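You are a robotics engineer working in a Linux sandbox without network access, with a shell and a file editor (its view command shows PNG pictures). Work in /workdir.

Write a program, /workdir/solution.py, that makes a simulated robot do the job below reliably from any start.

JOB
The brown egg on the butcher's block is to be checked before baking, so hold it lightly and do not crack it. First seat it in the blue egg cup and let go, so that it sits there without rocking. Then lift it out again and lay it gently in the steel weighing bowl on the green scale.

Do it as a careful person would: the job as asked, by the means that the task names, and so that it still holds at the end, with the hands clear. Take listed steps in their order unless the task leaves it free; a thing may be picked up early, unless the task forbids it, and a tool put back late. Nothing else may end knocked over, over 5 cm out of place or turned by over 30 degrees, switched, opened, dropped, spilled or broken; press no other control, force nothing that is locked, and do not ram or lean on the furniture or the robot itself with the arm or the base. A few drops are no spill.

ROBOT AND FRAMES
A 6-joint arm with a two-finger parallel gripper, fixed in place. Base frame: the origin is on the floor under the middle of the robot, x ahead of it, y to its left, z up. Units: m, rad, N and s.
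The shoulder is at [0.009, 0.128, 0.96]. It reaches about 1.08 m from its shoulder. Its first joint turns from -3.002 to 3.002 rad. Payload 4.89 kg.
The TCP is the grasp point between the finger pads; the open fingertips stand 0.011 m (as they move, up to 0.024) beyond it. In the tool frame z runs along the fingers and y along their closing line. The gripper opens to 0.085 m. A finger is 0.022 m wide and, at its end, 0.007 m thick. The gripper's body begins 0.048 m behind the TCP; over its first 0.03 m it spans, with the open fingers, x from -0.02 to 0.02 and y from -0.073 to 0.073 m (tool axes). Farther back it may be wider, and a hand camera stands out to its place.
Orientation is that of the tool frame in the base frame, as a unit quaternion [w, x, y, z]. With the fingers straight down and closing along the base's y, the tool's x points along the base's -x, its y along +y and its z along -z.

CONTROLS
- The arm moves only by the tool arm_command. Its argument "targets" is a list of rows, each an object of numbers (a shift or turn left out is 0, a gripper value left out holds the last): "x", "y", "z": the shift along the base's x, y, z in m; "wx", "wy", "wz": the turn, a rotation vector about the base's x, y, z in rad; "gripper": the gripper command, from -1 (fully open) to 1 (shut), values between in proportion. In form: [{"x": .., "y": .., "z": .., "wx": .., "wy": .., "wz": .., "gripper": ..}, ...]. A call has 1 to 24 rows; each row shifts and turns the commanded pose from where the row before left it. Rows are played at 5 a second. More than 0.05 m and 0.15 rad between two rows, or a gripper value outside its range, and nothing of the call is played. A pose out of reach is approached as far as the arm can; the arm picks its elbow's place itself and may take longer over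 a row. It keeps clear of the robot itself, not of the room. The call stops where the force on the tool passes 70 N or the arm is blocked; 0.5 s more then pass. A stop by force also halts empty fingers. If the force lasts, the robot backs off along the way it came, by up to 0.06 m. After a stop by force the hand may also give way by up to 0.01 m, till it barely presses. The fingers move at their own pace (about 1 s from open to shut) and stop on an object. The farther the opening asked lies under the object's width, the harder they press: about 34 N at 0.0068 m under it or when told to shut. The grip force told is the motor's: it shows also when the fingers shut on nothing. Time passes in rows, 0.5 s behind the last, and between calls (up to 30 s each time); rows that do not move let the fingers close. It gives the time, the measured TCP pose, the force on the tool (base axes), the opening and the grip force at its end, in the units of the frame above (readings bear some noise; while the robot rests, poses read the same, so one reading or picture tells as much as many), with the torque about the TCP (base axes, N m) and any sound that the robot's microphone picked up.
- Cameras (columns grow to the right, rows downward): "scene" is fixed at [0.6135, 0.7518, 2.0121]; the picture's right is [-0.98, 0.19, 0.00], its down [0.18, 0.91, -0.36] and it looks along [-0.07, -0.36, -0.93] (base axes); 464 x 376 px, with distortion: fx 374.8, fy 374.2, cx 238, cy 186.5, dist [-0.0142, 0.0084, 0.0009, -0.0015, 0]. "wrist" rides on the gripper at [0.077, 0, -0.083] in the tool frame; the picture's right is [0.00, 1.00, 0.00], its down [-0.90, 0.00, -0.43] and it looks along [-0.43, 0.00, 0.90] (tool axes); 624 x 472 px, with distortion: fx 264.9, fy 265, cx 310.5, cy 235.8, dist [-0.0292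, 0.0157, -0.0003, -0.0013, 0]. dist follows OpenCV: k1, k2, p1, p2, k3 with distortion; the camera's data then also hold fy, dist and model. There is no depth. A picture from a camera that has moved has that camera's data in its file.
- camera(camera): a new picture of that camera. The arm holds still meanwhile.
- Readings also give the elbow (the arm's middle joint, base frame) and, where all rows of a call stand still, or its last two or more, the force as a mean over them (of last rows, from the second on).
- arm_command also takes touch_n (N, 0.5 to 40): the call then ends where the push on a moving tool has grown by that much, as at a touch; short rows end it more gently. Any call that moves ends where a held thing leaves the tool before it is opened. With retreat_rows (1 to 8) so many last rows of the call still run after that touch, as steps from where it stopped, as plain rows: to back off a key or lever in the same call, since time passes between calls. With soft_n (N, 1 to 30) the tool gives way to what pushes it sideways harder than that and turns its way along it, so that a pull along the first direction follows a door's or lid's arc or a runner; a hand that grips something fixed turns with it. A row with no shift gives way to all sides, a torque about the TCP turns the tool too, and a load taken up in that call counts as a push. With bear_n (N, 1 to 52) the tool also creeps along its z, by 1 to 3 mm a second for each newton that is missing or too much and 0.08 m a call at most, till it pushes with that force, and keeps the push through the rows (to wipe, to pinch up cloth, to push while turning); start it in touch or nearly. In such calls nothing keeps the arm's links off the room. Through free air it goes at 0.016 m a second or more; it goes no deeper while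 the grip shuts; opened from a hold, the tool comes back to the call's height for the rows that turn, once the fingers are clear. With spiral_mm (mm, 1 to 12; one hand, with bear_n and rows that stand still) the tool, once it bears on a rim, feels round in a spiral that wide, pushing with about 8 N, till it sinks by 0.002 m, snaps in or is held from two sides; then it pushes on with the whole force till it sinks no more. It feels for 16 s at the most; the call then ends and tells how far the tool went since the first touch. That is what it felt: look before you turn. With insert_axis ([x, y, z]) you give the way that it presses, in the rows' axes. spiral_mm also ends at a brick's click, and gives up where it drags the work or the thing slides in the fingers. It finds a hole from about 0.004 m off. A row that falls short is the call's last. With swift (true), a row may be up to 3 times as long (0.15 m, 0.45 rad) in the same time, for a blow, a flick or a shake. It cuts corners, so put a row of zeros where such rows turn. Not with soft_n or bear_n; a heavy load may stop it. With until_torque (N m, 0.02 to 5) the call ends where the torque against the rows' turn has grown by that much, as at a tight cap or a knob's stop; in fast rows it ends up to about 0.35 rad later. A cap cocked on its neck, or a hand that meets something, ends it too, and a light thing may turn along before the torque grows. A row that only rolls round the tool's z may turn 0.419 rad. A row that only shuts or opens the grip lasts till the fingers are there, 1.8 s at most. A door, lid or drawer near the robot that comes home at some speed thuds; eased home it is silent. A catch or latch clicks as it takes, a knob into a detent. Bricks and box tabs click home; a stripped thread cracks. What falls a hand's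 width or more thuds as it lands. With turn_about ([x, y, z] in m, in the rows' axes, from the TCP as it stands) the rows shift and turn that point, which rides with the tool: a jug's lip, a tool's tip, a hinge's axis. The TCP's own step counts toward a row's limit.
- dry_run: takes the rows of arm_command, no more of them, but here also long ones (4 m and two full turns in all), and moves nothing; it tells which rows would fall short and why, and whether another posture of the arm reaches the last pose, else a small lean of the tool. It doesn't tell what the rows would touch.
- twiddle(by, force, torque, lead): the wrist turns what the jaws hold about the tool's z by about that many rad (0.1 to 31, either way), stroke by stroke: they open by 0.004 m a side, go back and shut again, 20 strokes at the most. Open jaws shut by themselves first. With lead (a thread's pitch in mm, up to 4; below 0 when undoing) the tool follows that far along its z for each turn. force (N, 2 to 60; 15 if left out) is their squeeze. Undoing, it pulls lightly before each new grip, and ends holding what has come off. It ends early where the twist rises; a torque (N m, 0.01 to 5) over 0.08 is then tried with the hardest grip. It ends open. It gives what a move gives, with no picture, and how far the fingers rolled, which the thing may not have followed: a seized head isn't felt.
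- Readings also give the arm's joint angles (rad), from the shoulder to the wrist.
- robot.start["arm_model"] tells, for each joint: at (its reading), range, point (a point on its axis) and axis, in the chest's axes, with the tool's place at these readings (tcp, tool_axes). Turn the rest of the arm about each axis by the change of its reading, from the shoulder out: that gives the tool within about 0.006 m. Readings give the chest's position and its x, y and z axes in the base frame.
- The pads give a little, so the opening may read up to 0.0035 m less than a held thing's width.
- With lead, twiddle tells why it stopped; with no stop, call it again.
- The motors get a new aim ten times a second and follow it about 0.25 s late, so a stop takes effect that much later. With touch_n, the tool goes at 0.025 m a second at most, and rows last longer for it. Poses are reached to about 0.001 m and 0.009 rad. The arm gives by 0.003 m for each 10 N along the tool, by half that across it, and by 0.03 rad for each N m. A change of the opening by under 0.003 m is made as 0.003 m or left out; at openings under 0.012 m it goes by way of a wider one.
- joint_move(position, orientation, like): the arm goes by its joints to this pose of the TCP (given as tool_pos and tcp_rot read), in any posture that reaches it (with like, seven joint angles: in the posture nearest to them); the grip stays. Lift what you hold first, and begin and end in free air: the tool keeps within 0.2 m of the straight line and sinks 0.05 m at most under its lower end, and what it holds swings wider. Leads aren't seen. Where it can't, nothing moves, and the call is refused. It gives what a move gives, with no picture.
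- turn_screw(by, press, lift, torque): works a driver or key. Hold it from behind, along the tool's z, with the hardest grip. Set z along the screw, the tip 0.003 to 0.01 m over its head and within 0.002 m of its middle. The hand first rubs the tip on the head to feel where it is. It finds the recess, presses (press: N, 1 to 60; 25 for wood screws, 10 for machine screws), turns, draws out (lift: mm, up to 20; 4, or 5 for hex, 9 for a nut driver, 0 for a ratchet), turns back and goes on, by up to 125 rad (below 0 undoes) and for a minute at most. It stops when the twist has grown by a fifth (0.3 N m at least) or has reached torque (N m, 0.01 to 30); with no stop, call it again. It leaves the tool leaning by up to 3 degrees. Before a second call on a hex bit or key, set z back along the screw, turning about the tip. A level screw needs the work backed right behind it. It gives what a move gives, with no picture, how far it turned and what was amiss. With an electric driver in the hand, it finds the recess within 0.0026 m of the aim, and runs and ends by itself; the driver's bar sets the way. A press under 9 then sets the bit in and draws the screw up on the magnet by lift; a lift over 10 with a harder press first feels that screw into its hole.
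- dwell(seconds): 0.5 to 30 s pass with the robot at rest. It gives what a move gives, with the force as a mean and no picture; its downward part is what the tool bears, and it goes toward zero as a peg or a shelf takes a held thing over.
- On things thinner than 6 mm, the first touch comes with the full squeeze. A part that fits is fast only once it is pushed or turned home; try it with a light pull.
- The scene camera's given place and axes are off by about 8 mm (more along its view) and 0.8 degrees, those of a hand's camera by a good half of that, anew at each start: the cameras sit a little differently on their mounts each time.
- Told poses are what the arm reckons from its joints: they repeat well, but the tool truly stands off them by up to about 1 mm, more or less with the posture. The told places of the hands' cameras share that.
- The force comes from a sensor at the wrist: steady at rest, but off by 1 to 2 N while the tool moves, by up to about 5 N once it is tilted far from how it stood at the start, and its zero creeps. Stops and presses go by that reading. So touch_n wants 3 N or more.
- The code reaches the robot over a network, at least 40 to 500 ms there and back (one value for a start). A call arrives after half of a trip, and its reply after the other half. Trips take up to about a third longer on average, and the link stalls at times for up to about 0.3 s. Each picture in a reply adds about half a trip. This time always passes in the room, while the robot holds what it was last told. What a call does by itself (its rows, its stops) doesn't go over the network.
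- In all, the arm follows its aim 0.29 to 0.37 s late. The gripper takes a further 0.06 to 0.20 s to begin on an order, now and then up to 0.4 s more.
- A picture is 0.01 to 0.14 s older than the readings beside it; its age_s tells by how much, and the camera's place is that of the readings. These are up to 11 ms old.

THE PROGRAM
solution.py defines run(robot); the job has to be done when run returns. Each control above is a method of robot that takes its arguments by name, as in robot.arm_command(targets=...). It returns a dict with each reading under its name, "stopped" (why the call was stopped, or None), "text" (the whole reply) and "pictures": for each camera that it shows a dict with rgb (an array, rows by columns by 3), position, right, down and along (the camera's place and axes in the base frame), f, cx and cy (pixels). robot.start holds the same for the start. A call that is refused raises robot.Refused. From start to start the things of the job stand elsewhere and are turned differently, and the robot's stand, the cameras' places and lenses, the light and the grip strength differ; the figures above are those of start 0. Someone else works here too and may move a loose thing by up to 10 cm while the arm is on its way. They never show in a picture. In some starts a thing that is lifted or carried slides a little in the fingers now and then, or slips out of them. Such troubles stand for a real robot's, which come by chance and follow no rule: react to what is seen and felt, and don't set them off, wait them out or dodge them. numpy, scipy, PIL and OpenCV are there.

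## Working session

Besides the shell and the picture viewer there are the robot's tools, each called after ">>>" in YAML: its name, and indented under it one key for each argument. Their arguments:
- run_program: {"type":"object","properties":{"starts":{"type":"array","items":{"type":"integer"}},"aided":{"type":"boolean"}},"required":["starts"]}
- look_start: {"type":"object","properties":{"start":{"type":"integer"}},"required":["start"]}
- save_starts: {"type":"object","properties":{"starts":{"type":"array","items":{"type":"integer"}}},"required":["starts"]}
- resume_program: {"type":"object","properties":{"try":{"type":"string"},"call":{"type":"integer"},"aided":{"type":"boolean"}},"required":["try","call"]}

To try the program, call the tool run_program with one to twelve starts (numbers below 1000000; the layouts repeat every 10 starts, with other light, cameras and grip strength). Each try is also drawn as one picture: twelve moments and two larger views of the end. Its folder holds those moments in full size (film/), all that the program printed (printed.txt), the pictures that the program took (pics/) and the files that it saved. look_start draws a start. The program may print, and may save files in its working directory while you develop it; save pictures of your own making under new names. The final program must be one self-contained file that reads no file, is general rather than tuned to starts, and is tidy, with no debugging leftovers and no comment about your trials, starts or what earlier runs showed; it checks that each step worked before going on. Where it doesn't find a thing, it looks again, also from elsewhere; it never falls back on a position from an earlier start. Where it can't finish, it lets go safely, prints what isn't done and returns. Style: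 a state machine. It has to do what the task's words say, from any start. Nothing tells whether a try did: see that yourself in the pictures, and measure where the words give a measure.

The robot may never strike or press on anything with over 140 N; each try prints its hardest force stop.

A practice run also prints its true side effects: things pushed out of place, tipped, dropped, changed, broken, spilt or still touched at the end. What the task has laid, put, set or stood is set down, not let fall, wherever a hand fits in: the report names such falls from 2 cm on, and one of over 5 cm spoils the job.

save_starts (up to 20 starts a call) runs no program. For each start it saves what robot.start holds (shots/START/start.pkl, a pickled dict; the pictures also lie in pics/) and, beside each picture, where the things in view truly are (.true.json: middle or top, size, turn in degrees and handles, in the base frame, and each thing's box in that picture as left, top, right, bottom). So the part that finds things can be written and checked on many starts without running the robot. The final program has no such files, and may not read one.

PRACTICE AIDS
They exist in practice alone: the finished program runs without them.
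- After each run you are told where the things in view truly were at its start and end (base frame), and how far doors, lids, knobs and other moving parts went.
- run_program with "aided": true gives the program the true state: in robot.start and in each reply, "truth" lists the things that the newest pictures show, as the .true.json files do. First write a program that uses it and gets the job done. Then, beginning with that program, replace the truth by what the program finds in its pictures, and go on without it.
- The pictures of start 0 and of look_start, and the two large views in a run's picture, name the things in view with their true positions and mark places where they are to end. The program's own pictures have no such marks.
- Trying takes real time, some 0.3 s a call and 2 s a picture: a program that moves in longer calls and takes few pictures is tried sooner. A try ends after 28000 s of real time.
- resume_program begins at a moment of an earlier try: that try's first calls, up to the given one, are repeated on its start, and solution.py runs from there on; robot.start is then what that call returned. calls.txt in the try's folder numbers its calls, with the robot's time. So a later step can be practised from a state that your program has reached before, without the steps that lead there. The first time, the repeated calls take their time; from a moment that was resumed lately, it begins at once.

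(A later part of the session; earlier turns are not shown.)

```bash
cd /workdir; wc -l solution.py; sed -n 1,400p solution.py
```

```text
1120 solution.py
"""Seat the brown egg in the blue egg cup, let go, then lay it in the steel weighing bowl.

Things are found by matching the outlines of their shapes to the edges in the pictures. The
wrist camera's place on the hand and the height of the block are worked out at each start.
Units are metres, radians and newtons; places are in the robot's base frame.
"""
import functools
import itertools
from collections import Counter, deque, namedtuple

import cv2
import numpy as np
from scipy.ndimage import gaussian_filter1d
from scipy.optimize import least_squares
from scipy.spatial.transform import Rotation

UP = np.array([0.0, 0.0, 1.0])

# The robot.
SHOULDER = np.array([0.06, 0.0, 0.96])   # where the first two joint axes cross
ARM_REACH = 0.795                        # shoulder to first wrist joint, elbow still bent
ARM_OFFSET = 0.134                       # of the wrist from the plane of the arm
WRIST_LENGTH = 0.1
HAND_LENGTH = 0.242
ROLL_LIMIT = 2.95
FULL_GAP = 0.085
FINGERTIP = 0.0215                       # beyond the TCP with an egg between the fingers
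PAD_HALF_WIDTH = 0.011
PAD_FACE = np.array([[PAD_HALF_WIDTH, y, z] for y, z in (   # toward the camera, fully open
    (0.0442, 0.0085), (0.0494, 0.0085), (0.0494, -0.0261), (0.0442, -0.0261))])

# The things.
EGG_WIDTH, EGG_LENGTH, EGG_TAPER = 0.0424, 0.057, 0.15
EGG_WAIST = 0.0038                       # from the middle to the widest part, toward the blunt end
EGG_LIES_AT = np.radians(98)             # its axis from the vertical when it lies on its side
CUP_RADIUS, CUP_HEIGHT = 0.0236, 0.048
SEAT_HEIGHT = 0.012                      # the middle of the seated egg over the cup's rim
BOWL_RADIUS, BOWL_DEPTH = 0.1225, 0.068

# The handling.
WIDE_GAP, NEAR_GAP, HOLD_GAP = 0.062, 0.045, 0.039
TOUCH = 3.0
HOVER = 0.055
CARRY_HEIGHT = 0.1                       # the egg's middle over the block
LOOK_TILT = LAY_TILT = np.radians(40)
EASY_TURN = np.radians(12)               # heading less bearing with the camera on the far side
HUB_BEARING, HUB_RADIUS = 0.3, 0.62      # open space ahead of the robot, for large turns
SURVEY_HEIGHT = SHOULDER[2] + 0.33
SURE = 0.62                              # a likeness that shadows and wood patches stay under
LIKELY = 0.45                            # enough for a thing that is where it was expected

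# Where to look over the block from: bearing less the hub's, radius, heading less bearing, tilt.
FIRST_LOOKS = ((0, 0.64, 180, -4), (-9, 0.6, 105, 25), (-9, 0.6, 15, 40), (7, 0.62, 15, 38))
OTHER_LOOKS = ((-22, 0.66, 15, 30), (0, 0.8, 15, 40), (12, 0.66, 15, 35), (0, 0.5, 15, 25))


class Trouble(Exception):
    """A step did not go as planned."""


# ---------------------------------------------------------------------------------- geometry

def unit(vectors):
    return vectors / np.linalg.norm(vectors, axis=-1, keepdims=True)


def level(angle):
    return np.array([np.cos(angle), np.sin(angle), 0.0])


def wrap(angle):
    return (angle + np.pi) % (2 * np.pi) - np.pi


def bearing(point):
    return np.arctan2(point[1] - SHOULDER[1], point[0] - SHOULDER[0])


def apart(a, b):
    """Distance as seen from above."""
    return np.linalg.norm((a - b)[..., :2], axis=-1)


def at_height(point, z):
    return np.array([point[0], point[1], z])


def lean(axis):
    return np.arccos(np.clip(axis[2], -1, 1))


class Pose(namedtuple('Pose', 'position heading tilt')):
    """A tool pose with a level closing line.

    The camera's side of the hand faces the heading; a positive tilt swings the fingers from
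    straight down toward it.
    """

    @property
    def axes(self):
        ahead, cos, sin = level(self.heading), np.cos(self.tilt), np.sin(self.tilt)
        return np.column_stack([ahead * cos + UP * sin, level(self.heading - np.pi / 2),
                                ahead * sin - UP * cos])

    @property
    def unwound(self):
        """The heading, counted from the end of the last joint's range."""
        end = bearing(self.position) - 0.2
        return end + (self.heading - end) % (2 * np.pi)

    def at(self, position):
        return self._replace(position=position)

    def shifted(self, shift):
        return self.at(self.position + shift)

    def raised_to(self, z):
        return self.at(at_height(self.position, max(z, self.position[2])))

    def reachable(self):
        x, _, z = self.axes.T
        wrist = self.position - HAND_LENGTH * z
        first = bearing(wrist) - np.arcsin(min(ARM_OFFSET / apart(wrist, SHOULDER), 1))
        link = unit(np.cross(z, level(first + np.pi / 2)))
        span = wrist - WRIST_LENGTH * link - SHOULDER
        return (0.3 < np.hypot(span @ level(first), span[2]) < ARM_REACH
                and np.arccos(np.clip(-link @ x, -1, 1)) < ROLL_LIMIT)

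    def way_to(self, goal, step=0.035, turn=0.12):
        swing, nod = goal.unwound - self.unwound, goal.tilt - self.tilt
        shift = goal.position - self.position
        count = int(max(np.linalg.norm(shift) / step, np.hypot(swing, nod) / turn)) + 1
        return [Pose(self.position + s * shift, self.heading + s * swing, self.tilt + s * nod)
                for s in np.arange(1, count + 1) / count]


# ------------------------------------------------------------------------------------ shapes

# A shape is turned from a profile of (radius, height) points; a body is a shape's place.
Shape = namedtuple('Shape', 'profile has_colour')
Body = namedtuple('Body', 'centre axis score', defaults=(UP, 0.0))


def is_brown(colours):
    """Brown, or nearly white where glare washes the brown out."""
    red, green, blue = np.median(colours, axis=0) + 8
    return (0.36 * red < green < red and blue < green + 2) or min(red, green, blue) > 170


def is_blue(colours):
    red, green, blue = colours.T
    return np.sum((blue > 1.25 * red + 4) & (blue > 1.05 * green)) > 0.3 * len(colours)


def egg_profile():
    t = np.sin(np.linspace(-np.pi / 2, np.pi / 2, 121))
    return np.column_stack([EGG_WIDTH / 2 * np.sqrt(1 - t * t) * (1 - EGG_TAPER * t),
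                            EGG_LENGTH / 2 * t])


EGG = Shape(egg_profile(), is_brown)
CUP = Shape(np.array([[CUP_RADIUS, -0.0005], [0.0185, -0.024], [0.0205, -CUP_HEIGHT]]), is_blue)
BOWL = Shape(np.array([[BOWL_RADIUS, 0.0]]), lambda colours: True)


def farthest(shape, axis, directions):
    """The shape's points that lie farthest along the directions, from its centre."""
    along = directions @ axis
    across = directions - along[..., None] * axis
    size = np.linalg.norm(across, axis=-1) + 1e-9
    best = shape.profile[np.argmax(np.stack([size, along], -1) @ shape.profile.T, -1)]
    return across * (best[..., 0] / size)[..., None] + best[..., 1, None] * axis


def egg_height(axis):
    """How high the egg's middle is over a level surface that it touches."""
    return -farthest(EGG, axis, -UP)[2]


def outline(view, shape, centres, axis, count):
    """Points on the outline that the view sees, and the outward normals there."""
    sight = (centres - view.place)[..., None, :]
    distance = np.linalg.norm(sight, axis=-1, keepdims=True)
    sight = sight / distance
    first = unit(np.cross(view.axes[:, 1], sight))
    turns = np.arange(count)[:, None] * 2 * np.pi / count
    normals = ring = np.cos(turns) * first + np.sin(turns) * np.cross(sight, first)
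    for _ in range(3):
        points = farthest(shape, axis, normals)
        slope = (points * ring).sum(-1, keepdims=True) / (
            distance + (points * sight).sum(-1, keepdims=True))
        normals = unit(ring - slope * sight)
    return centres[..., None, :] + farthest(shape, axis, normals), normals


# ------------------------------------------------------------------------------------ vision

def sample(image, pixels):
    rows = pixels.reshape(-1, pixels.shape[-2], 2).astype(np.float32)
    parts = [cv2.remap(image, rows[i:i + 30000], None, cv2.INTER_LINEAR,
                       borderMode=cv2.BORDER_REPLICATE) for i in range(0, len(rows), 30000)]
    return np.concatenate(parts).reshape(pixels.shape[:-1] + image.shape[2:])


class View:
    """A picture with its camera. The mount is the shift and turn that correct the camera."""

    def __init__(self, picture, mount=np.zeros(6)):
        self.rgb = np.ascontiguousarray(picture['rgb'], np.uint8)
        self.focal = np.array([picture['f'], picture.get('fy', picture['f'])])
        self.middle = np.array([picture['cx'], picture['cy']])
        self.lens = np.array(picture.get('dist', np.zeros(5)), float)
        self.told_place = np.array(picture['position'], float)
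        self.told_axes = Rotation.from_matrix(
            np.column_stack([picture[k] for k in ('right', 'down', 'along')])).as_matrix()
        self.remount(mount)
        smooth = cv2.GaussianBlur(self.rgb.astype(np.float32), (0, 0), 0.7)
        red, green, blue = cv2.split(np.log(smooth + 25))
        self.tones = cv2.merge([(red + green + blue) / 3, 1.5 * (red - blue),
                                2 * (2 * green - red - blue)])   # lightness, warmth, greenness
        self.shown = np.zeros(red.shape, np.float32)
        self.shown[3:-3, 3:-3] = 1

    def remount(self, mount):
        self.place = self.told_place + self.told_axes @ mount[:3]
        self.axes = self.told_axes @ Rotation.from_rotvec(mount[3:]).as_matrix()

    def project(self, points):
        local = (points - self.place) @ self.axes
        x, y = np.moveaxis(np.clip(local[..., :2] / np.maximum(local[..., 2:], 1e-3), -2, 2), -1, 0)
        k1, k2, p1, p2, k3 = self.lens
        r = x * x + y * y
        bend = 1 + r * (k1 + r * (k2 + r * k3))
        return self.middle + self.focal * np.stack(
            [x * bend + 2 * p1 * x * y + p2 * (r + 2 * x * x),
             y * bend + 2 * p2 * x * y + p1 * (r + 2 * y * y)], -1)

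    def on_level(self, pixels, z):
        """Where the pixels' rays come down to a height."""
        flat = (pixels.reshape(-1, 1, 2) - self.middle) / self.focal
        ideal = cv2.undistortPoints(flat, np.eye(3), self.lens)[:, 0]
        rays = np.column_stack([ideal, np.ones(len(ideal))]) @ self.axes.T
        return self.place + rays * (z - self.place[2]) / np.minimum(rays[:, 2:], -1e-3)

    def pixel_size(self, point):
        return np.linalg.norm(point - self.place) / self.focal[0]

    def shows(self, pixels):
        return sample(self.shown, pixels) > 0.99

    def hide(self, corners):
        hull = cv2.convexHull(self.project(corners).round().astype(np.int32))
        cv2.fillConvexPoly(self.shown, hull, 0)

    def edge_field(self, blur):
        """Each pixel's edge direction (as a doubled angle), and whether it is shown."""
        dx, dy = cv2.Sobel(self.tones, -1, 1, 0) / 8, cv2.Sobel(self.tones, -1, 0, 1) / 8
        xx, xy, yy = (dx * dx).sum(2), (dx * dy).sum(2), (dy * dy).sum(2)
        weight = self.shown / (xx + yy + 0.02 ** 2)
        field = cv2.merge([(xx - yy) * weight, 2 * xy * weight, self.shown])
        return cv2.GaussianBlur(field, (0, 0), blur)

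    def marks(self):
        """Places in the picture that can be recognised in others, and their descriptions."""
        grey = cv2.createCLAHE(3.0, (6, 6)).apply(cv2.cvtColor(self.rgb, cv2.COLOR_RGB2GRAY))
        sift = cv2.SIFT_create(2500, contrastThreshold=0.02, enable_precise_upscale=True)
        return sift.detectAndCompute(grey, self.shown.astype(np.uint8))


def spot_pads(views, pose):
    """Points on the open pads' edges in the last view, made at the pose, and their pixels."""
    sides = np.roll(PAD_FACE, -1, axis=0) - PAD_FACE
    points = (PAD_FACE + np.linspace(0.15, 0.85, 8)[:, None, None] * sides).reshape(-1, 3)
    points, sides = (np.concatenate([part, part * [1, -1, 1]]) @ pose.axes.T
                     for part in (points, np.tile(unit(sides), (8, 1))))
    points, last = points + pose.position, views[-1]
    normals = unit(last.project(points + 1e-3 * sides) - last.project(points))[:, ::-1] * [1, -1]
    slopes = [np.dstack(np.gradient(view.tones[..., 0])[::-1]) for view in views]
    ticks = np.stack(np.meshgrid(*[np.arange(-8, 9)] * 3), -1).reshape(-1, 1, 3)
    seen = points
    for pitch in (0.0005, 0.0001):
        pixels = last.project(seen + ticks * pitch)
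        edges = np.abs([(sample(slope, pixels) * normals).sum(-1) for slope in slopes])
        seen = seen + pitch * ticks[(edges / (edges + 0.1)).mean((0, 2)).argmax()]
    return last, points, last.project(seen)


def calibrate(views, anchors):
    """The camera's mount and the block's height under which the views' wood grain agrees.

    Each anchor is a view, known points and the pixels that show them.
    """
    marked = [(view, *view.marks) for view in views if len(view.marks[0]) > 10]
    pairs = []
    for (one, keys, codes), (two, other_keys, other_codes) in itertools.combinations(marked, 2):
        good = [best for best, second in cv2.BFMatcher().knnMatch(codes, other_codes, k=2)
                if best.distance < 0.8 * second.distance]
        if good:
            pairs.append((one, two, np.array([keys[m.queryIdx].pt for m in good]),
                          np.array([other_keys[m.trainIdx].pt for m in good])))

    def misses(z):
        return [apart(one.on_level(a, z), two.on_level(b, z)) for one, two, a, b in pairs]

    def errors(guess, kept):
        for view in views:
            view.remount(guess[:6])
        slips = [(two.project(one.on_level(a[keep], guess[6])) - b[keep]).ravel()
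                 for (one, two, a, b), keep in zip(pairs, kept) if keep.any()]
        slips += [3 * (view.project(points) - pixels).ravel() for view, points, pixels in anchors]
        return np.concatenate(slips + [guess[:3] / 0.01, guess[3:6] / 0.02])

    heights = SHOULDER[2] + np.arange(-0.45, 0.2, 0.005)
    votes = [sum(np.exp(-(miss / 0.02) ** 2).sum() for miss in misses(z)) for z in heights]
    guess = np.append(np.zeros(6), heights[np.argmax(votes)])
    for gate in (0.03, 0.006, 0.002):
        kept = [miss < gate for miss in misses(guess[6])]
        if sum(keep.sum() for keep in kept) < 60:
            raise Trouble('the pictures do not show enough of the block')
        guess = least_squares(errors, guess, args=(kept,), loss='soft_l1', f_scale=0.4,
                              x_scale=0.01).x
        errors(guess, kept)
    return guess[:6], guess[6]


def likeness(views, shape, centres, axis, blur=0.8, count=24):
    """For each centre, how closely edges follow the shape's outline: 0 by chance, 1 at best."""
    agreed, seen = np.zeros(len(centres)), np.zeros(len(centres))
    for view in views:
        pixels = view.project(centres)
        inside = np.flatnonzero(((pixels > 0) & (pixels < view.rgb.shape[1::-1])).all(1))
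        if not inside.size:
            continue
        # Centres that are close together share one outline.
        cell = np.linalg.norm(centres[inside] - view.place, axis=1).min() / 15
        cells = np.rint(centres[inside] / [cell, cell, cell / 4]) @ [1, 2 ** 12, 2 ** 24]
        _, first, member = np.unique(cells, return_index=True, return_inverse=True)
        points, normals = outline(view, shape, centres[inside[first]], axis, count)
        ring = view.project(points)
        onward = view.project(points + 1e-3 * np.cross(normals, unit(points - view.place))) - ring
        doubled = 2 * np.arctan2(onward[..., 1], onward[..., 0]).astype(np.float32)
        ring = (ring - pixels[inside[first], None]).astype(np.float32)
        rings = pixels[inside, None].astype(np.float32) + ring[member]
        found = sample(view.edge_field(blur), rings)
        agreed[inside] -= (found[..., 0] * np.cos(doubled)[member]
                           + found[..., 1] * np.sin(doubled)[member]).mean(1)
        seen[inside] += found[..., 2].mean(1)
    return agreed / np.maximum(seen, 0.5 + 0.25 * len(views))


def refine(views, shape, body, shifts, swing=0.0, above=-np.inf):
    """Fit a body to the edges near its outline.

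    The rows of shifts, and swing, say how far it is likely to be off. Parts of the outline
    lower than above are left out.
    """
    count = 96

    def edges(view, body, offsets):
        points, normals = outline(view, shape, body.centre, body.axis, count)
        pixels = view.project(points[:, None] + normals[:, None] * offsets[:, None])
        step = np.linalg.norm(pixels[:, 1] - pixels[:, 0], axis=1).mean() + 1e-3
        tones = gaussian_filter1d(sample(view.tones, pixels), 1, axis=0, mode='wrap')
        change = gaussian_filter1d(tones, np.clip(0.7 / step, 0.7, 8), axis=1, order=1) / step
        if shape is CUP:
            size = np.maximum(change[..., 1] + 0.5 * change[..., 0], 0)
        else:
            size = np.linalg.norm(change, axis=-1)
        shown = view.shows(pixels) & (points[:, 2:] > above)
        return points, normals, size / (size + 0.03), shown, step

    # First try all shifts on a lattice.
    spans = 2 * np.linalg.norm(shifts, axis=1)
    pitch = max(min(view.pixel_size(body.centre) for view in views), spans.max() / 12)
    ticks = [np.arange(-(span // pitch), span // pitch + 1) * 2 * pitch / span for span in spans]
    lattice = np.stack(np.meshgrid(*ticks), -1).reshape(-1, 3)
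    offsets = np.arange(-40, 41) * pitch / 2
    votes = np.zeros(len(lattice))
    for view in views:
        _, normals, strength, shown, step = edges(view, body, offsets)
        ridges = strength - gaussian_filter1d(strength, min(4 / step, 20), axis=1)
        index = np.rint(lattice @ shifts @ normals.T * 2 / pitch).astype(int) + 40
        votes += gaussian_filter1d(ridges * shown, 1, axis=1)[
            np.arange(count), np.clip(index, 0, 80)].mean(1)
    state = np.append(lattice[np.argmax(votes * (1 - 0.01 * (lattice ** 2).sum(1)))], [0, 0])

    # Then draw the outline to the nearest edges.
    pivots = np.linalg.svd(body.axis[None])[2][1:] * swing

    def placed(state):
        return Body(body.centre + state[:3] @ shifts,
                    Rotation.from_rotvec(state[3:] @ pivots).apply(body.axis))

    steps = np.arange(-32, 33) / 4
    for window in (4, 3, 2, 1.5, 1.5):
        now, stiffness, pull = placed(state), np.eye(5), -state
        for view in views:
            size = view.pixel_size(now.centre)
            points, normals, strength, shown, _ = edges(view, now, steps * size)
```

```bash
cd /workdir; sed -n 400,780p solution.py
```

```text
            points, normals, strength, shown, _ = edges(view, now, steps * size)
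            crest = np.ones_like(shown)
            for side in (1, -1):
                crest &= (strength >= np.roll(strength, side, 1)) & np.roll(shown, side, 1)
            worth = crest * strength * np.exp(-0.5 * (steps / window) ** 2)
            levers = np.cross(points - now.centre, normals)
            slopes = np.column_stack([normals @ shifts.T, levers @ pivots.T]) / size
            weighted = slopes.T * worth.max(1) / 2
            stiffness += weighted @ slopes
            pull += weighted @ steps[worth.argmax(1)]
        state = state + np.linalg.solve(stiffness, pull)
    centre, axis, _ = placed(state)
    return Body(centre, axis, likeness(views, shape, centre[None], axis, count=count)[0])


def face_colours(view, shape, body):
    """The colours at points spread over as much of the body as the view shows."""
    rays = outline(view, shape, body.centre, body.axis, 24)[0] - body.centre
    pixels = view.project(body.centre + rays * np.array([0.3, 0.55, 0.75, 0.9])[:, None, None])
    return sample(view.rgb, pixels)[view.shows(pixels)].astype(float)


def coloured(views, shape, body):
    """Whether the body has the shape's colour in most of the views that show it."""
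    faces = [face_colours(view, shape, body) for view in views]
    verdicts = [shape.has_colour(colours) for colours in faces if len(colours) > 40]
    return 2 * sum(verdicts) > len(verdicts)


def search(views, shape, trials, shifts, swing=0.0, blur=0.8):
    """The likeliest bodies, best first. Each trial is an array of centres with one axis."""
    width = shape.profile[:, 0].max()
    peaks = []
    for centres, axis in trials:
        scores = likeness(views, shape, centres, axis, blur)
        for _ in range(8):
            best = scores.argmax()
            peaks.append(Body(centres[best], axis, scores[best]))
            scores[np.linalg.norm(centres - centres[best], axis=1) < width] = -1
    peaks.sort(key=lambda body: -body.score)
    found = []
    for peak in peaks:
        rivals = sum(np.linalg.norm(peak.centre - body.centre) < width for body in found)
        if len(found) < 12 and rivals < 4 and peak.score > 0.25 and coloured(views, shape, peak):
            found.append(refine(views, shape, peak, shifts, swing))
    return sorted(found, key=lambda body: -body.score)


def patch(middle, radius, pitch):
    """A level lattice of points round a middle."""
    ticks = np.arange(-radius, radius, pitch)
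    points = np.stack(np.meshgrid(ticks, ticks, 0.0), -1).reshape(-1, 3)
    return middle + points[np.linalg.norm(points, axis=1) < radius]


def search_eggs(views, middle, radius):
    """Eggs that stand, lie or sit in a cup on the level surface round a middle."""
    spots = patch(middle, radius, 1.8 * min(view.pixel_size(middle) for view in views))
    axes = [UP] + [UP * np.cos(EGG_LIES_AT) + level(turn) * np.sin(EGG_LIES_AT)
                   for turn in np.arange(12) * np.pi / 6]
    trials = [(spots + UP * egg_height(axis), axis) for axis in axes]
    trials.append((spots + UP * (CUP_HEIGHT + SEAT_HEIGHT), UP))
    return search(views, EGG, trials, np.diag([0.002, 0.002, 0.0005]), swing=0.05)


def search_cups(views, middle, radius):
    """Blue cups that stand on the level surface round a middle."""
    spots = patch(middle, radius, 1.8 * min(view.pixel_size(middle) for view in views))
    return search(views, CUP, [(spots + UP * CUP_HEIGHT, UP)], np.diag([0.002, 0.002, 0.0005]))


def search_bowls(view, table):
    """Bowl rims anywhere in one view, at any height that a scale may have."""
    rows, columns = view.shown.shape
    pixels = np.stack(np.meshgrid(np.arange(0.0, columns, 3), np.arange(0.0, rows, 3)), -1)
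    distance = view.place[2] - table
    heights = view.place[2] - (distance - 0.12) * 0.975 ** np.arange(40)
    layers = (view.on_level(pixels, z) for z in heights if z < table + 0.36)
    trials = ((centres[apart(centres, SHOULDER) < 1.1], UP) for centres in layers)
    return search([view], BOWL, trials, np.diag([0.01, 0.01, 0.02]) * distance, blur=1.5)


def surest(bodies):
    return bodies[0] if bodies and bodies[0].score > SURE else None


def is_gone(view, cup, egg):
    """Whether the view shows bare wood where the cup should show beside the egg."""
    view.hide(egg.centre + 1.1 * (outline(view, EGG, egg.centre, egg.axis, 24)[0] - egg.centre))
    red, _, blue = face_colours(view, CUP, cup).T
    return len(red) > 15 and np.mean(red > 1.25 * blue + 4) > 0.85


def cluttered(view, points):
    """Which points show before something other than wood, glare or floor; which show at all."""
    pixels = view.project(points)
    lightness, warmth, greenness = np.moveaxis(sample(view.tones, pixels), -1, 0)
    usual_lightness, _, usual_greenness = np.median(view.tones[view.shown > 0], axis=0)
    tint = np.abs(greenness - usual_greenness)
    wood = (warmth > 0.5) & (tint < 1.0)
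    pale = (lightness > 0.95 * usual_lightness) & (warmth > -0.4) & (tint < 0.5)
    return ~(wood | pale), view.shows(pixels)


# ------------------------------------------------------------------------------------- robot

class Arm:
    """Moves the tool in straight lines and looks after what the fingers hold."""

    def __init__(self, robot):
        self.robot = robot
        self.reading = robot.start
        self.asked_gap = FULL_GAP
        self.holding = False
        self.heard_break = False

    @property
    def axes(self):
        return Rotation.from_quat(np.roll(self.reading['tcp_rot'], -1)).as_matrix()

    @property
    def pose(self):
        x, y, z = self.axes.T
        return Pose(np.array(self.reading['tool_pos']), np.arctan2(y[0], -y[1]),
                    np.arctan2(x[2], -z[2]))

    @property
    def gap(self):
        return self.reading['finger_gap']

    def note(self, reading):
        self.reading = reading
        self.heard_break |= any(word in str(reading.get('heard')) for word in ('crash', 'crack'))

    def wait(self, seconds):
        self.note(self.robot.dwell(seconds=seconds))

    def set_gap(self, gap, rest=1):
        self.asked_gap = gap
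        rows = [{'gripper': float(1 - 2 * gap / FULL_GAP)}] + [{}] * rest
        self.note(self.robot.arm_command(targets=rows))

    def mind_hold(self):
        """Check the hold. An egg that slides shows a narrower part to the pads, so follow it in."""
        if self.gap - self.asked_gap < 0.0014 or self.reading['gripper_force'] < 3:
            self.set_gap(self.asked_gap - 0.003)
        self.holding = self.reading['gripper_force'] > 1.5 and abs(self.gap - HOLD_GAP) < 0.009
        if not self.holding:
            raise Trouble('the egg is not between the fingers')

    def follow(self, way, **options):
        """Go through the poses; false if something stopped the arm. The hold is judged by feel."""
        longest = 5 if self.holding and not options else 23
        for part in np.array_split(np.arange(len(way)), -(-len(way) // longest)):
            rows, position, axes = [], self.pose.position, self.axes
            for pose in (way[i] for i in part):
                turn = Rotation.from_matrix(pose.axes @ axes.T).as_rotvec()
                values = np.append(pose.position - position, turn).tolist()
                rows.append(dict(zip(('x', 'y', 'z', 'wx', 'wy', 'wz'), values)))
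                position, axes = pose.position, pose.axes
            self.note(self.robot.arm_command(targets=rows + [{}], **options))
            stopped = self.reading['stopped'] and 'held thing' not in self.reading['stopped']
            if self.holding:
                self.mind_hold()
            if stopped or np.linalg.norm(self.pose.position - position) > 0.01:
                return False
        return True

    def move(self, goal, step=0.04):
        if not self.follow(self.pose.way_to(goal, step)):
            raise Trouble(f'the arm fell short ({self.reading["stopped"]})')

    def settle(self, goal):
        """Move, then take out what is left of the arm's lag."""
        self.move(goal, step=0.015)
        self.move(goal)

    def feel_to(self, goal, step):
        """Move until the goal or a touch; true if it touched."""
        return not self.follow(self.pose.way_to(goal, step), touch_n=TOUCH)

    def rise(self, height):
        self.move(self.pose.shifted(UP * height), step=0.012)

    def travel(self, goal, height):
        """Cross to the goal no lower than a height; large turns are made at the hub."""
        start, end = self.pose.raised_to(height), goal.raised_to(height)
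        stops = [start, end, goal]
        large_turn = abs(end.unwound - start.unwound) > np.radians(100)
        if large_turn or not all(pose.reachable() for pose in start.way_to(end)):
            stops[1:1] = [start.at(hub(height)), end.at(hub(height))]
        for stop in stops:
            if len(self.pose.way_to(stop, step=0.003, turn=0.02)) > 1:
                self.move(stop)


def hub(z, turn=0.0, radius=HUB_RADIUS):
    return at_height(SHOULDER + radius * level(HUB_BEARING + turn), z)


class Eye:
    """The wrist camera."""

    def __init__(self, robot, arm):
        self.robot, self.arm = robot, arm
        self.mount = np.zeros(6)
        self.recent = deque(maxlen=16)
        view = View(robot.start['pictures']['wrist'])
        self.place = arm.axes.T @ (view.place - arm.pose.position)
        self.axes = arm.axes.T @ view.axes

    def look(self):
        """A new view, with the gripper's own parts blanked out."""
        view = View(self.robot.camera(camera='wrist')['pictures']['wrist'], self.mount)
        half = self.arm.gap / 2
        tip = 0.024 - 0.013 * (self.arm.gap / FULL_GAP) ** 2.5
        pad = (-0.012, 0.012), (half - 0.0005, half + 0.009), (tip - 0.04, tip + 0.001)
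        finger = (-0.02, 0.02), (half - 0.008, half + 0.02), (-0.05, tip - 0.04)
        knuckle = (-0.02, 0.02), (0.03, half + 0.035), (-0.075, -0.04)
        palm = (-0.02, 0.022), (0.0, 0.04), (-0.075, -0.043)
        for box in (pad, finger, knuckle, palm):
            for side in (1, -1):
                corners = np.array(list(itertools.product(*box))) * [1, side, 1]
                view.hide(self.arm.pose.position + corners @ self.arm.axes.T)
        self.recent.append(view)
        return view

    def aimed(self, pose, point, upward=0.0):
        """The pose, shifted level till the point shows at an angle over the picture's middle."""
        ray = pose.axes @ self.axes @ [0, -np.sin(upward), np.cos(upward)]
        camera = pose.position + pose.axes @ self.place
        return pose.shifted(point - camera - ray * (point[2] - camera[2]) / ray[2])

    def clutter(self, points, target):
        """Which points no view shows to be free. The thing at the target does not count.

        Low things are loose, so only the two newest views that show a low point are asked.
        """
        blocked = np.ones(points.shape[:-1], bool)
        asked = np.zeros(points.shape[:-1], int)
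        for view in reversed(self.recent):
            foreign, shown = cluttered(view, points)
            miss = np.linalg.norm(np.cross(unit(points - view.place), target - view.place), axis=-1)
            shown &= (miss > 0.042) & ((asked < 2) | (points[..., 2] > target[2] + 0.04))
            blocked &= foreign | ~shown
            asked += shown
        return blocked & (asked > 0)


# ---------------------------------------------------------------------------------- planning

TILTS = np.radians(np.arange(-40, 46, 5))
LOW_TILTS = TILTS[TILTS > np.radians(-21)]   # the camera stays well over the block
TURNS = EASY_TURN + np.radians(np.arange(-10, 340, 10))
HAND_POINTS = np.array(   # the fingers, the knuckles and the camera, in the tool frame
    [[0, s * y, z] for s in (1, -1) for y, z in ((0.035, 0.018), (0.05, 0.01), (0.075, -0.05))]
    + [[x, y, -0.08] for x in (-0.05, 0.08, 0.11) for y in (-0.04, 0.0, 0.04)])


def usable(pose):
    return pose.reachable() and pose.shifted(UP * (HOVER + 0.015)).reachable()


def upright_tilt(axis):
    """The tilt that stands an egg upright, given its axis in the tool frame."""
    return np.arctan2(axis[0], -axis[2])


def grip_point(tilt):
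    """Where the egg's widest part should be, in the tool frame, to meet the cup at this tilt.

    It lies as deep between the pads as their lowest corners, at the cup's rim, allow.
    """
    from_side = PAD_HALF_WIDTH - min(0.005, 0.008 * abs(tilt))
    from_tip = (SEAT_HEIGHT - EGG_WAIST - 0.001 - from_side * abs(np.sin(tilt))) / np.cos(tilt)
    return np.array([-np.sign(tilt) * (PAD_HALF_WIDTH - from_side), 0, FINGERTIP - from_tip])


def gripping(egg, pose, point):
    """The pose, moved so that the egg's widest part is at a point of the tool frame."""
    return pose.at(egg.centre - EGG_WAIST * egg.axis - pose.axes @ point)


def placing(held, pose, centre):
    """The pose, moved so that the held egg's middle is at a centre."""
    return pose.at(centre - pose.axes @ held.centre)


# ----------------------------------------------------------------------------------- the job

class Job:
    """The state machine: each state does one step, checks it and returns the next state."""

    MOST_VISITS = 8

    def __init__(self, robot):
        self.robot = robot
        self.arm = Arm(robot)
        self.eye = Eye(robot, self.arm)
        self.table = None        # the block's height
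        self.tours = itertools.cycle((FIRST_LOOKS, OTHER_LOOKS))
        self.overview = []       # the newest views of the whole block
        self.gauge_views = []    # the views that the camera is calibrated by
        self.anchors = []        # where the camera shows the finger pads
        self.cup = self.bowl = self.egg = None
        self.held = None         # the egg in the tool frame
        self.blocked = []        # grasps on the way to which the fingers met something
        self.seatings = 0
        self.seated = self.laid = False

    def run(self):
        visits = Counter()
        state = self.survey
        while state and visits[state.__name__] < self.MOST_VISITS:
            visits[state.__name__] += 1
            try:
                state = state()
            except (Trouble, self.robot.Refused, ValueError) as trouble:
                print(f'{state.__name__}: {trouble}')
                state = self.recover
        self.finish()

    # States.

    def survey(self):
        self.arm.set_gap(FULL_GAP, rest=0)
        self.look_over_block()
        self.gauge(self.overview)
        self.anchors = [spot_pads(self.overview, self.arm.pose)]
        return self.find_bowl

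    def find_bowl(self):
        scene = View(self.robot.camera(camera='scene')['pictures']['scene'])
        turns = [bearing(bowl.centre) - HUB_BEARING for bowl in search_bowls(scene, self.table)[:1]]
        for turn in turns + [0.4, 0.8, -0.4, -0.8]:
            for _ in range(3):
                place = hub(SURVEY_HEIGHT + 0.04, np.clip(turn, -1, 1), 0.58)
                self.arm.travel(Pose(place, bearing(place) + EASY_TURN, np.radians(45)), place[2])
                bowl = surest(search_bowls(self.eye.look(), self.table))
                if not bowl:
                    break
                turn = bearing(bowl.centre) - HUB_BEARING
                if abs(bearing(bowl.centre) - bearing(place)) < 0.15:
                    self.bowl = bowl
                    return self.find_cup
        raise Trouble('the bowl is not to be seen')

    def find_cup(self):
        cup = self.find(search_cups, self.cup)
        if not cup:
            raise Trouble('the blue cup is not to be seen')
        self.cup = cup
        return self.sight_cup if self.arm.holding else self.find_egg

    def find_egg(self):
        self.egg = self.find(search_eggs, self.egg)
        if not self.egg:
            raise Trouble('the egg is not to be seen')
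        return self.check_seat if self.is_cupped(self.egg) else self.pick_up

    def pick_up(self):
        arm, cupped = self.arm, self.is_cupped(self.egg)
        stance, point, onward = self.plan_grip()
        arm.set_gap(WIDE_GAP, rest=0)
        for _ in range(4):
            hover = gripping(self.egg, stance, point).shifted(UP * HOVER)
            arm.travel(hover, hover.position[2])
            if self.watch_egg(0.006) < 0.004:
                break
        clearance = 0.004 * UP * cupped
        grasp = gripping(self.egg, stance, point)
        arm.settle(grasp.shifted(UP * (HOVER - 0.01)))
        if arm.feel_to(grasp.shifted(clearance), step=0.005):
            self.blocked.append(grasp)
            raise Trouble('the fingers met something on the way down')
        self.watch_egg(0.002)
        grasp = gripping(self.egg, stance, point)
        arm.settle(grasp.shifted(clearance))
        arm.set_gap(NEAR_GAP)
        if cupped:
            on_rim = arm.feel_to(grasp.shifted(-0.004 * UP), step=0.0007)
```

```bash
cd /workdir; sed -n 780,1125p solution.py
```

```text
            on_rim = arm.feel_to(grasp.shifted(-0.004 * UP), step=0.0007)
            arm.move(arm.pose.shifted(0.001 * UP) if on_rim else grasp)
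        arm.set_gap(HOLD_GAP, rest=2)
        arm.mind_hold()
        self.held = Body(arm.axes.T @ (self.egg.centre - arm.pose.position),
                         arm.axes.T @ self.egg.axis)
        self.overview, self.blocked = [], []
        arm.rise(max(0.045, self.table + CARRY_HEIGHT - self.egg.centre[2]))
        return onward

    def turn_egg(self):
        """Lay the egg down with its blunt end outward, so that it can be stood upright."""
        self.put_down(EASY_TURN + (np.pi if self.held.axis[0] > 0 else 0))
        return self.find_egg

    def sight_cup(self):
        """Carry the egg to just short of the cup, and measure both in one picture."""
        middle = at_height(self.cup.centre, self.table + CARRY_HEIGHT)
        pose = self.eye.aimed(placing(self.held, self.plan_seat(), middle), self.cup.centre, 0.18)
        self.arm.travel(pose, pose.position[2])
        view = self.eye.look()
        self.measure_hold(view)
        cup = surest(search_cups([view], at_height(self.cup.centre, self.table), 0.14))
        if not cup:
            return self.find_cup
        shift, self.cup = apart(cup.centre, self.cup.centre), cup
        return self.seat if shift < 0.015 else self.sight_cup

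    def seat(self):
        arm, stance = self.arm, self.arm.pose
        seat = placing(self.held, stance, self.cup.centre + UP * SEAT_HEIGHT)
        arm.settle(seat.shifted(UP * 0.028))
        view = self.eye.look()
        self.measure_hold(view, least=0.002)
        if is_gone(view, self.cup, self.egg):
            raise Trouble('the cup is no longer under the egg')
        seat = placing(self.held, stance, self.cup.centre + UP * SEAT_HEIGHT)
        arm.settle(seat.shifted(UP * 0.024))
        self.lower_to(seat)
        self.let_go()
        self.seatings += 1
        arm.rise(HOVER)
        return self.check_seat

    def check_seat(self):
        """The egg has to sit in the blue cup by itself, upright and still."""
        expected, before = self.egg, None
        for _ in range(7):
            self.egg = expected
            self.watch_egg(0.005)
            if before and apart(self.egg.centre, before.centre) < 0.0008:
                break
            before = self.egg
            self.arm.wait(1.5)
        else:
            raise Trouble('the egg keeps rocking')
        self.cup = Body(at_height(self.egg.centre, self.table + CUP_HEIGHT))
        if is_gone(self.eye.recent[-1], self.cup, self.egg):
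            raise Trouble('the egg is not in the blue cup')
        crooked = lean(self.egg.axis) > np.radians(15)
        self.seated = self.seated or not crooked or self.seatings >= 3
        return self.pick_up

    def lay(self):
        arm = self.arm
        stance = Pose(self.bowl.centre, bearing(self.bowl.centre) + EASY_TURN, LAY_TILT)
        ahead = level(stance.heading)
        over = placing(self.held, stance, self.bowl.centre + 0.075 * UP - 0.05 * ahead)
        if apart(arm.pose.position, self.bowl.centre) > 0.15:
            outside = self.bowl.centre + 0.32 * unit(hub(self.bowl.centre[2]) - self.bowl.centre)
            arm.travel(over.at(at_height(outside, over.position[2])), arm.pose.position[2])
        arm.travel(over, over.position[2])
        view = self.eye.look()
        self.measure_hold(view)
        bowl = refine([view], BOWL, self.bowl, np.diag([0.005, 0.005, 0.003]))
        if bowl.score < LIKELY:
            self.bowl = next((other for other in search_bowls(view, self.table)
                              if other.score > LIKELY and apart(other.centre, bowl.centre) < 0.15),
                             self.bowl)
            raise Trouble('the bowl is not where it was')
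        self.bowl = bowl
        # Let go, the egg rolls back onto its side; it is set down that far beyond the middle.
        axis = stance.axes @ self.held.axis
        roll = np.clip(0.02 * (EGG_LIES_AT - lean(axis)) * -np.sign(axis @ ahead), 0.005, 0.022)
        rest = bowl.centre + (egg_height(axis) - BOWL_DEPTH) * UP + roll * ahead
        down = placing(self.held, stance, rest)
        arm.move(down.shifted(0.045 * UP), step=0.02)
        if arm.feel_to(down.shifted(0.02 * UP), step=0.005):
            raise Trouble('the hand met something over the bowl')
        self.lower_to(down)
        self.let_go()
        arm.move(down.shifted(0.11 * UP - 0.04 * ahead), step=0.015)
        return self.check_bowl

    def check_bowl(self):
        """The egg has to lie still on the bowl's floor."""
        floor = self.bowl.centre - BOWL_DEPTH * UP
        before = None
        for attempt in range(8):
            self.arm.wait(1.5)
            egg = surest(search_eggs([self.eye.look()], floor, 0.06))
            if egg and before and apart(egg.centre, before.centre) < 0.002:
                self.laid = True
                return None
            if not egg:
                pose = Pose(self.bowl.centre + 0.08 * UP, self.arm.pose.heading, LOOK_TILT)
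                self.arm.move(self.eye.aimed(pose, floor, 0.2 * (attempt % 3)))
            before = egg
        self.egg = None
        return self.find_egg

    def recover(self):
        """Get clear of things and take up the job at the step that is due."""
        arm = self.arm
        if self.table is None:
            return self.survey
        if not arm.holding:
            arm.set_gap(WIDE_GAP)
        over_bowl = self.bowl and apart(arm.pose.position, self.bowl.centre) < 0.15
        top = self.bowl.centre[2] + 0.08 if over_bowl else self.table + CARRY_HEIGHT + 0.015
        arm.move(arm.pose.raised_to(top), step=0.012)
        if arm.heard_break:
            return None
        if not self.bowl:
            return self.find_bowl
        if not self.cup:
            return self.find_cup
        if arm.holding:
            return self.lay if self.seated else self.sight_cup
        return self.check_bowl if over_bowl and self.seated else self.find_egg

    def finish(self):
        """Leave the egg safe and the hand clear, and tell what is not done."""
        arm = self.arm
        try:
            if arm.holding:
                self.put_down(EASY_TURN)
            self.leave_bowl()
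            arm.travel(Pose(hub(SURVEY_HEIGHT), HUB_BEARING + EASY_TURN, LOOK_TILT),
                       min(arm.pose.position[2] + 0.05, SURVEY_HEIGHT))
        except (Trouble, self.robot.Refused) as trouble:
            print(f'finish: {trouble}')
        if arm.heard_break:
            print('Not done: the egg was heard to break.')
        elif self.laid:
            print('Done: the egg sat still in the blue cup and now lies in the weighing bowl.')
        elif self.seated:
            print('Not done: the egg sat in the blue cup, but was not seen to lie in the bowl.')
        else:
            print('Not done: the egg was neither seated in the blue cup nor laid in the bowl.')

    # Looking.

    def gauge(self, views):
        """Calibrate the camera and the block's height anew with more views."""
        self.gauge_views += views
        self.eye.mount, self.table = calibrate(self.gauge_views, self.anchors)
        for view in self.eye.recent:
            view.remount(self.eye.mount)

    def look_over_block(self):
        self.overview = []
        for turn, radius, heading, tilt in next(self.tours):
            place = hub(SURVEY_HEIGHT, np.radians(turn), radius)
            pose = Pose(place, bearing(place) + np.radians(heading), np.radians(tilt))
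            self.arm.travel(pose, min(self.arm.pose.position[2] + 0.05, SURVEY_HEIGHT))
            self.overview.append(self.eye.look())

    def find(self, search, last_seen):
        """Look for a thing where it was last seen, then all over the block, from new places."""
        self.leave_bowl()
        found = last_seen and self.look_closely(search, last_seen.centre, EASY_TURN)
        for attempt in range(3):
            if found:
                break
            if attempt or not self.overview:
                self.look_over_block()
            tried = []
            for guess in search(self.overview, hub(self.table, 0, 0.7), 0.5):
                fresh = all(apart(guess.centre, other) > 0.05 for other in tried)
                if fresh and len(tried) < 3 and guess.score > LIKELY and not found:
                    tried.append(guess.centre)
                    found = self.look_closely(search, guess.centre, EASY_TURN + 0.9 * attempt)
        return found

    def look_closely(self, search, point, turn):
        """The thing, if a close view shows it round the point. Turn is heading less bearing."""
        for _ in range(3):
            over, target = (at_height(point, self.table + height) for height in (0.14, 0.03))
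            poses = [self.eye.aimed(Pose(over, bearing(point) + share * turn, tilt), target,
                                    0.3 if self.arm.holding else 0.0)
                     for share in (1, 0.5, 0.1) for tilt in np.linspace(LOOK_TILT, 0, 4)]
            poses = [pose for pose, crowding in zip(poses, self.crowding(poses, point))
                     if crowding < 1 and pose.reachable()]
            if not poses:
                return None
            self.arm.travel(poses[0], over[2])
            view = self.eye.look()
            if len(self.gauge_views) < 7:
                self.gauge([view])
            found = surest(search([view], at_height(point, self.table), 0.14))
            if not found or apart(found.centre, point) < 0.03:
                break
            point = found.centre
        return found

    def is_cupped(self, egg):
        return egg.centre[2] > self.table + CUP_HEIGHT - 0.003

    def watch_egg(self, leeway):
        """Measure the free egg anew from where the hand is; returns how far it has shifted."""
        cupped = self.is_cupped(self.egg)
        standing = not cupped and lean(self.egg.axis) < 0.5
        axis = UP if standing else self.egg.axis
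        height = CUP_HEIGHT + SEAT_HEIGHT if cupped else egg_height(axis)
        expected = Body(at_height(self.egg.centre, self.table + height), axis)
        view = self.eye.look()
        egg = refine([view], EGG, expected, np.diag([leeway, leeway, 0.0003]),
                     swing=0 if standing else 0.035,
                     above=self.table + CUP_HEIGHT + 0.001 if cupped else -np.inf)
        if egg.score < LIKELY or is_blue(face_colours(view, EGG, egg)):
            raise Trouble('the egg is not where it was')
        shift, self.egg = apart(egg.centre, self.egg.centre), egg
        return shift

    def measure_hold(self, view, least=0.0):
        """Measure where the egg sits between the fingers; take note if it slid at least so far."""
        axes, position = self.arm.axes, self.arm.pose.position
        self.egg = Body(position + axes @ self.held.centre, axes @ self.held.axis)
        egg = refine([view], EGG, self.egg, (axes * [0.003, 0.001, 0.006]).T, swing=0.02)
        if egg.score > SURE and np.linalg.norm(egg.centre - self.egg.centre) >= least:
            self.egg = egg
            self.held = Body(axes.T @ (egg.centre - position), axes.T @ egg.axis)

    # Choosing how to hold the hand.

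    def crowding(self, poses, target):
        """For each pose, a cost for the hand's nearness to the bowl and all but the target."""
        points = np.array([pose.position + HAND_POINTS @ pose.axes.T for pose in poses])
        spine = np.array([pose.position - np.outer([0, 0.08, 0.16, 0.24, 0.3], pose.axes[:, 2])
                          for pose in poses])
        room = apart(spine, self.bowl.centre).min(1) - BOWL_RADIUS
        clutter = self.eye.clutter(points, at_height(target, self.table + 0.035))
        return 3 * clutter.mean(1) + 200 * np.maximum(0.085 - room, 0)

    def cheapest(self, options):
        """The best of (cost, pose, ...) options, by reach, room and the turn it takes."""
        options = [option for option in options if usable(option[1])]
        if not options:
            raise Trouble('the place is out of reach')
        costs = self.crowding([option[1] for option in options], options[0][1].position)
        for i, (cost, pose, *_) in enumerate(options):
            costs[i] += cost + 0.12 * abs(pose.unwound - bearing(pose.position) - EASY_TURN)
            costs[i] += sum(np.cos(pose.heading - other.heading) ** 8 for other in self.blocked
                            if apart(pose.position, other.position) < 0.03)
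        return options[costs.argmin()][1:]

    def plan_grip(self):
        """The stance for taking the egg, its place between the pads, and the state to follow."""
        egg, cupped = self.egg, self.is_cupped(self.egg)
        if lean(egg.axis) > np.radians(15 if cupped else 30):
            along = np.arctan2(egg.axis[1], egg.axis[0])
            headings = along + np.radians([0, 180, 10, -10, 170, 190, 20, -20, 160, 200])
        else:
            headings, egg = bearing(egg.centre) + TURNS, Body(egg.centre)
        seat = self.cup.centre + UP * (SEAT_HEIGHT + 0.012)
        seat_tilts = np.array([tilt for tilt in TILTS if any(
            usable(Pose(seat, bearing(seat) + turn, tilt)) for turn in TURNS)] or [0.0])
        options = []
        for heading, tilt in itertools.product(headings, LOW_TILTS):
            stance = Pose(egg.centre, heading, tilt)
            axis = stance.axes.T @ egg.axis
            seat_tilt = seat_tilts[np.abs(seat_tilts - upright_tilt(axis)).argmin()]
            crooked = np.hypot(seat_tilt - upright_tilt(axis), 3 * axis[1])
            if self.seated:
                cost, point, onward = abs(tilt), grip_point(tilt), self.lay
            elif cupped or crooked < np.radians(25):
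                cost, onward = abs(seat_tilt) + 4 * crooked, self.sight_cup
                point = grip_point(tilt if cupped else seat_tilt)
            else:
                cost, point, onward = 5 + abs(tilt), np.array([0, 0, 0.01]), self.turn_egg
            options.append((cost + 4 * abs(axis[1]), gripping(egg, stance, point), point, onward))
        return self.cheapest(options)

    def plan_seat(self):
        seat, wanted = self.cup.centre + UP * SEAT_HEIGHT, upright_tilt(self.held.axis)
        stances = [Pose(seat, bearing(seat) + turn, tilt) for turn in TURNS for tilt in TILTS]
        return self.cheapest((4 * abs(stance.tilt - wanted), placing(self.held, stance, seat))
                             for stance in stances)[0]

    # Setting down.

    def lower_to(self, pose):
        """Lower the egg until it is borne, which has to be about at the pose."""
        arm = self.arm
        arm.feel_to(pose.shifted(0.006 * UP), step=0.004)
        for _ in range(3):
            if not arm.feel_to(pose.shifted(-0.012 * UP), step=0.001):
                raise Trouble('nothing bore the egg')
            if arm.pose.position[2] < pose.position[2] + 0.006:
                self.egg = Body(arm.pose.position + arm.axes @ self.held.centre,
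                                arm.axes @ self.held.axis)
                return
            arm.move(arm.pose.shifted(0.002 * UP))
        raise Trouble('the egg met something too early')

    def let_go(self):
        self.arm.holding = False
        self.arm.set_gap(0.047, rest=4)
        self.arm.set_gap(WIDE_GAP)

    def put_down(self, turn):
        """Lay the egg on a clear part of the block, at a heading less its bearing."""
        arm, middle = self.arm, hub(self.table, 0, 0.68)
        spots = patch(middle, 0.14, 0.02)
        clutter = self.eye.clutter(spots[:, None] + patch(0, 0.09, 0.015), self.cup.centre)
        spot = spots[np.argmin(clutter.mean(1) + 0.2 * apart(spots, middle)
                               + (apart(spots, self.cup.centre) < 0.12))]
        stances = [Pose(spot, bearing(spot) + turn, tilt) for tilt in LOW_TILTS]
        axes = [stance.axes @ self.held.axis for stance in stances]
        down, = self.cheapest((abs(lean(axis) - EGG_LIES_AT),
                               placing(self.held, stance, spot + UP * egg_height(axis)))
                              for stance, axis in zip(stances, axes))
        rest = down.position + down.axes @ self.held.centre
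        self.leave_bowl()
        arm.travel(down.shifted(0.03 * UP), down.position[2] + HOVER + 0.015)
        self.measure_hold(self.eye.look())
        self.lower_to(placing(self.held, down, rest))
        self.let_go()
        arm.rise(HOVER + 0.015)

    def leave_bowl(self):
        """If the hand is at the bowl, bring it back over the block without sinking."""
        pose = self.arm.pose
        if self.bowl and apart(pose.position, self.bowl.centre) < BOWL_RADIUS + 0.15:
            height = self.bowl.centre[2] + 0.08
            self.arm.travel(pose.at(hub(height)), height)


def run(robot):
    Job(robot).run()
```

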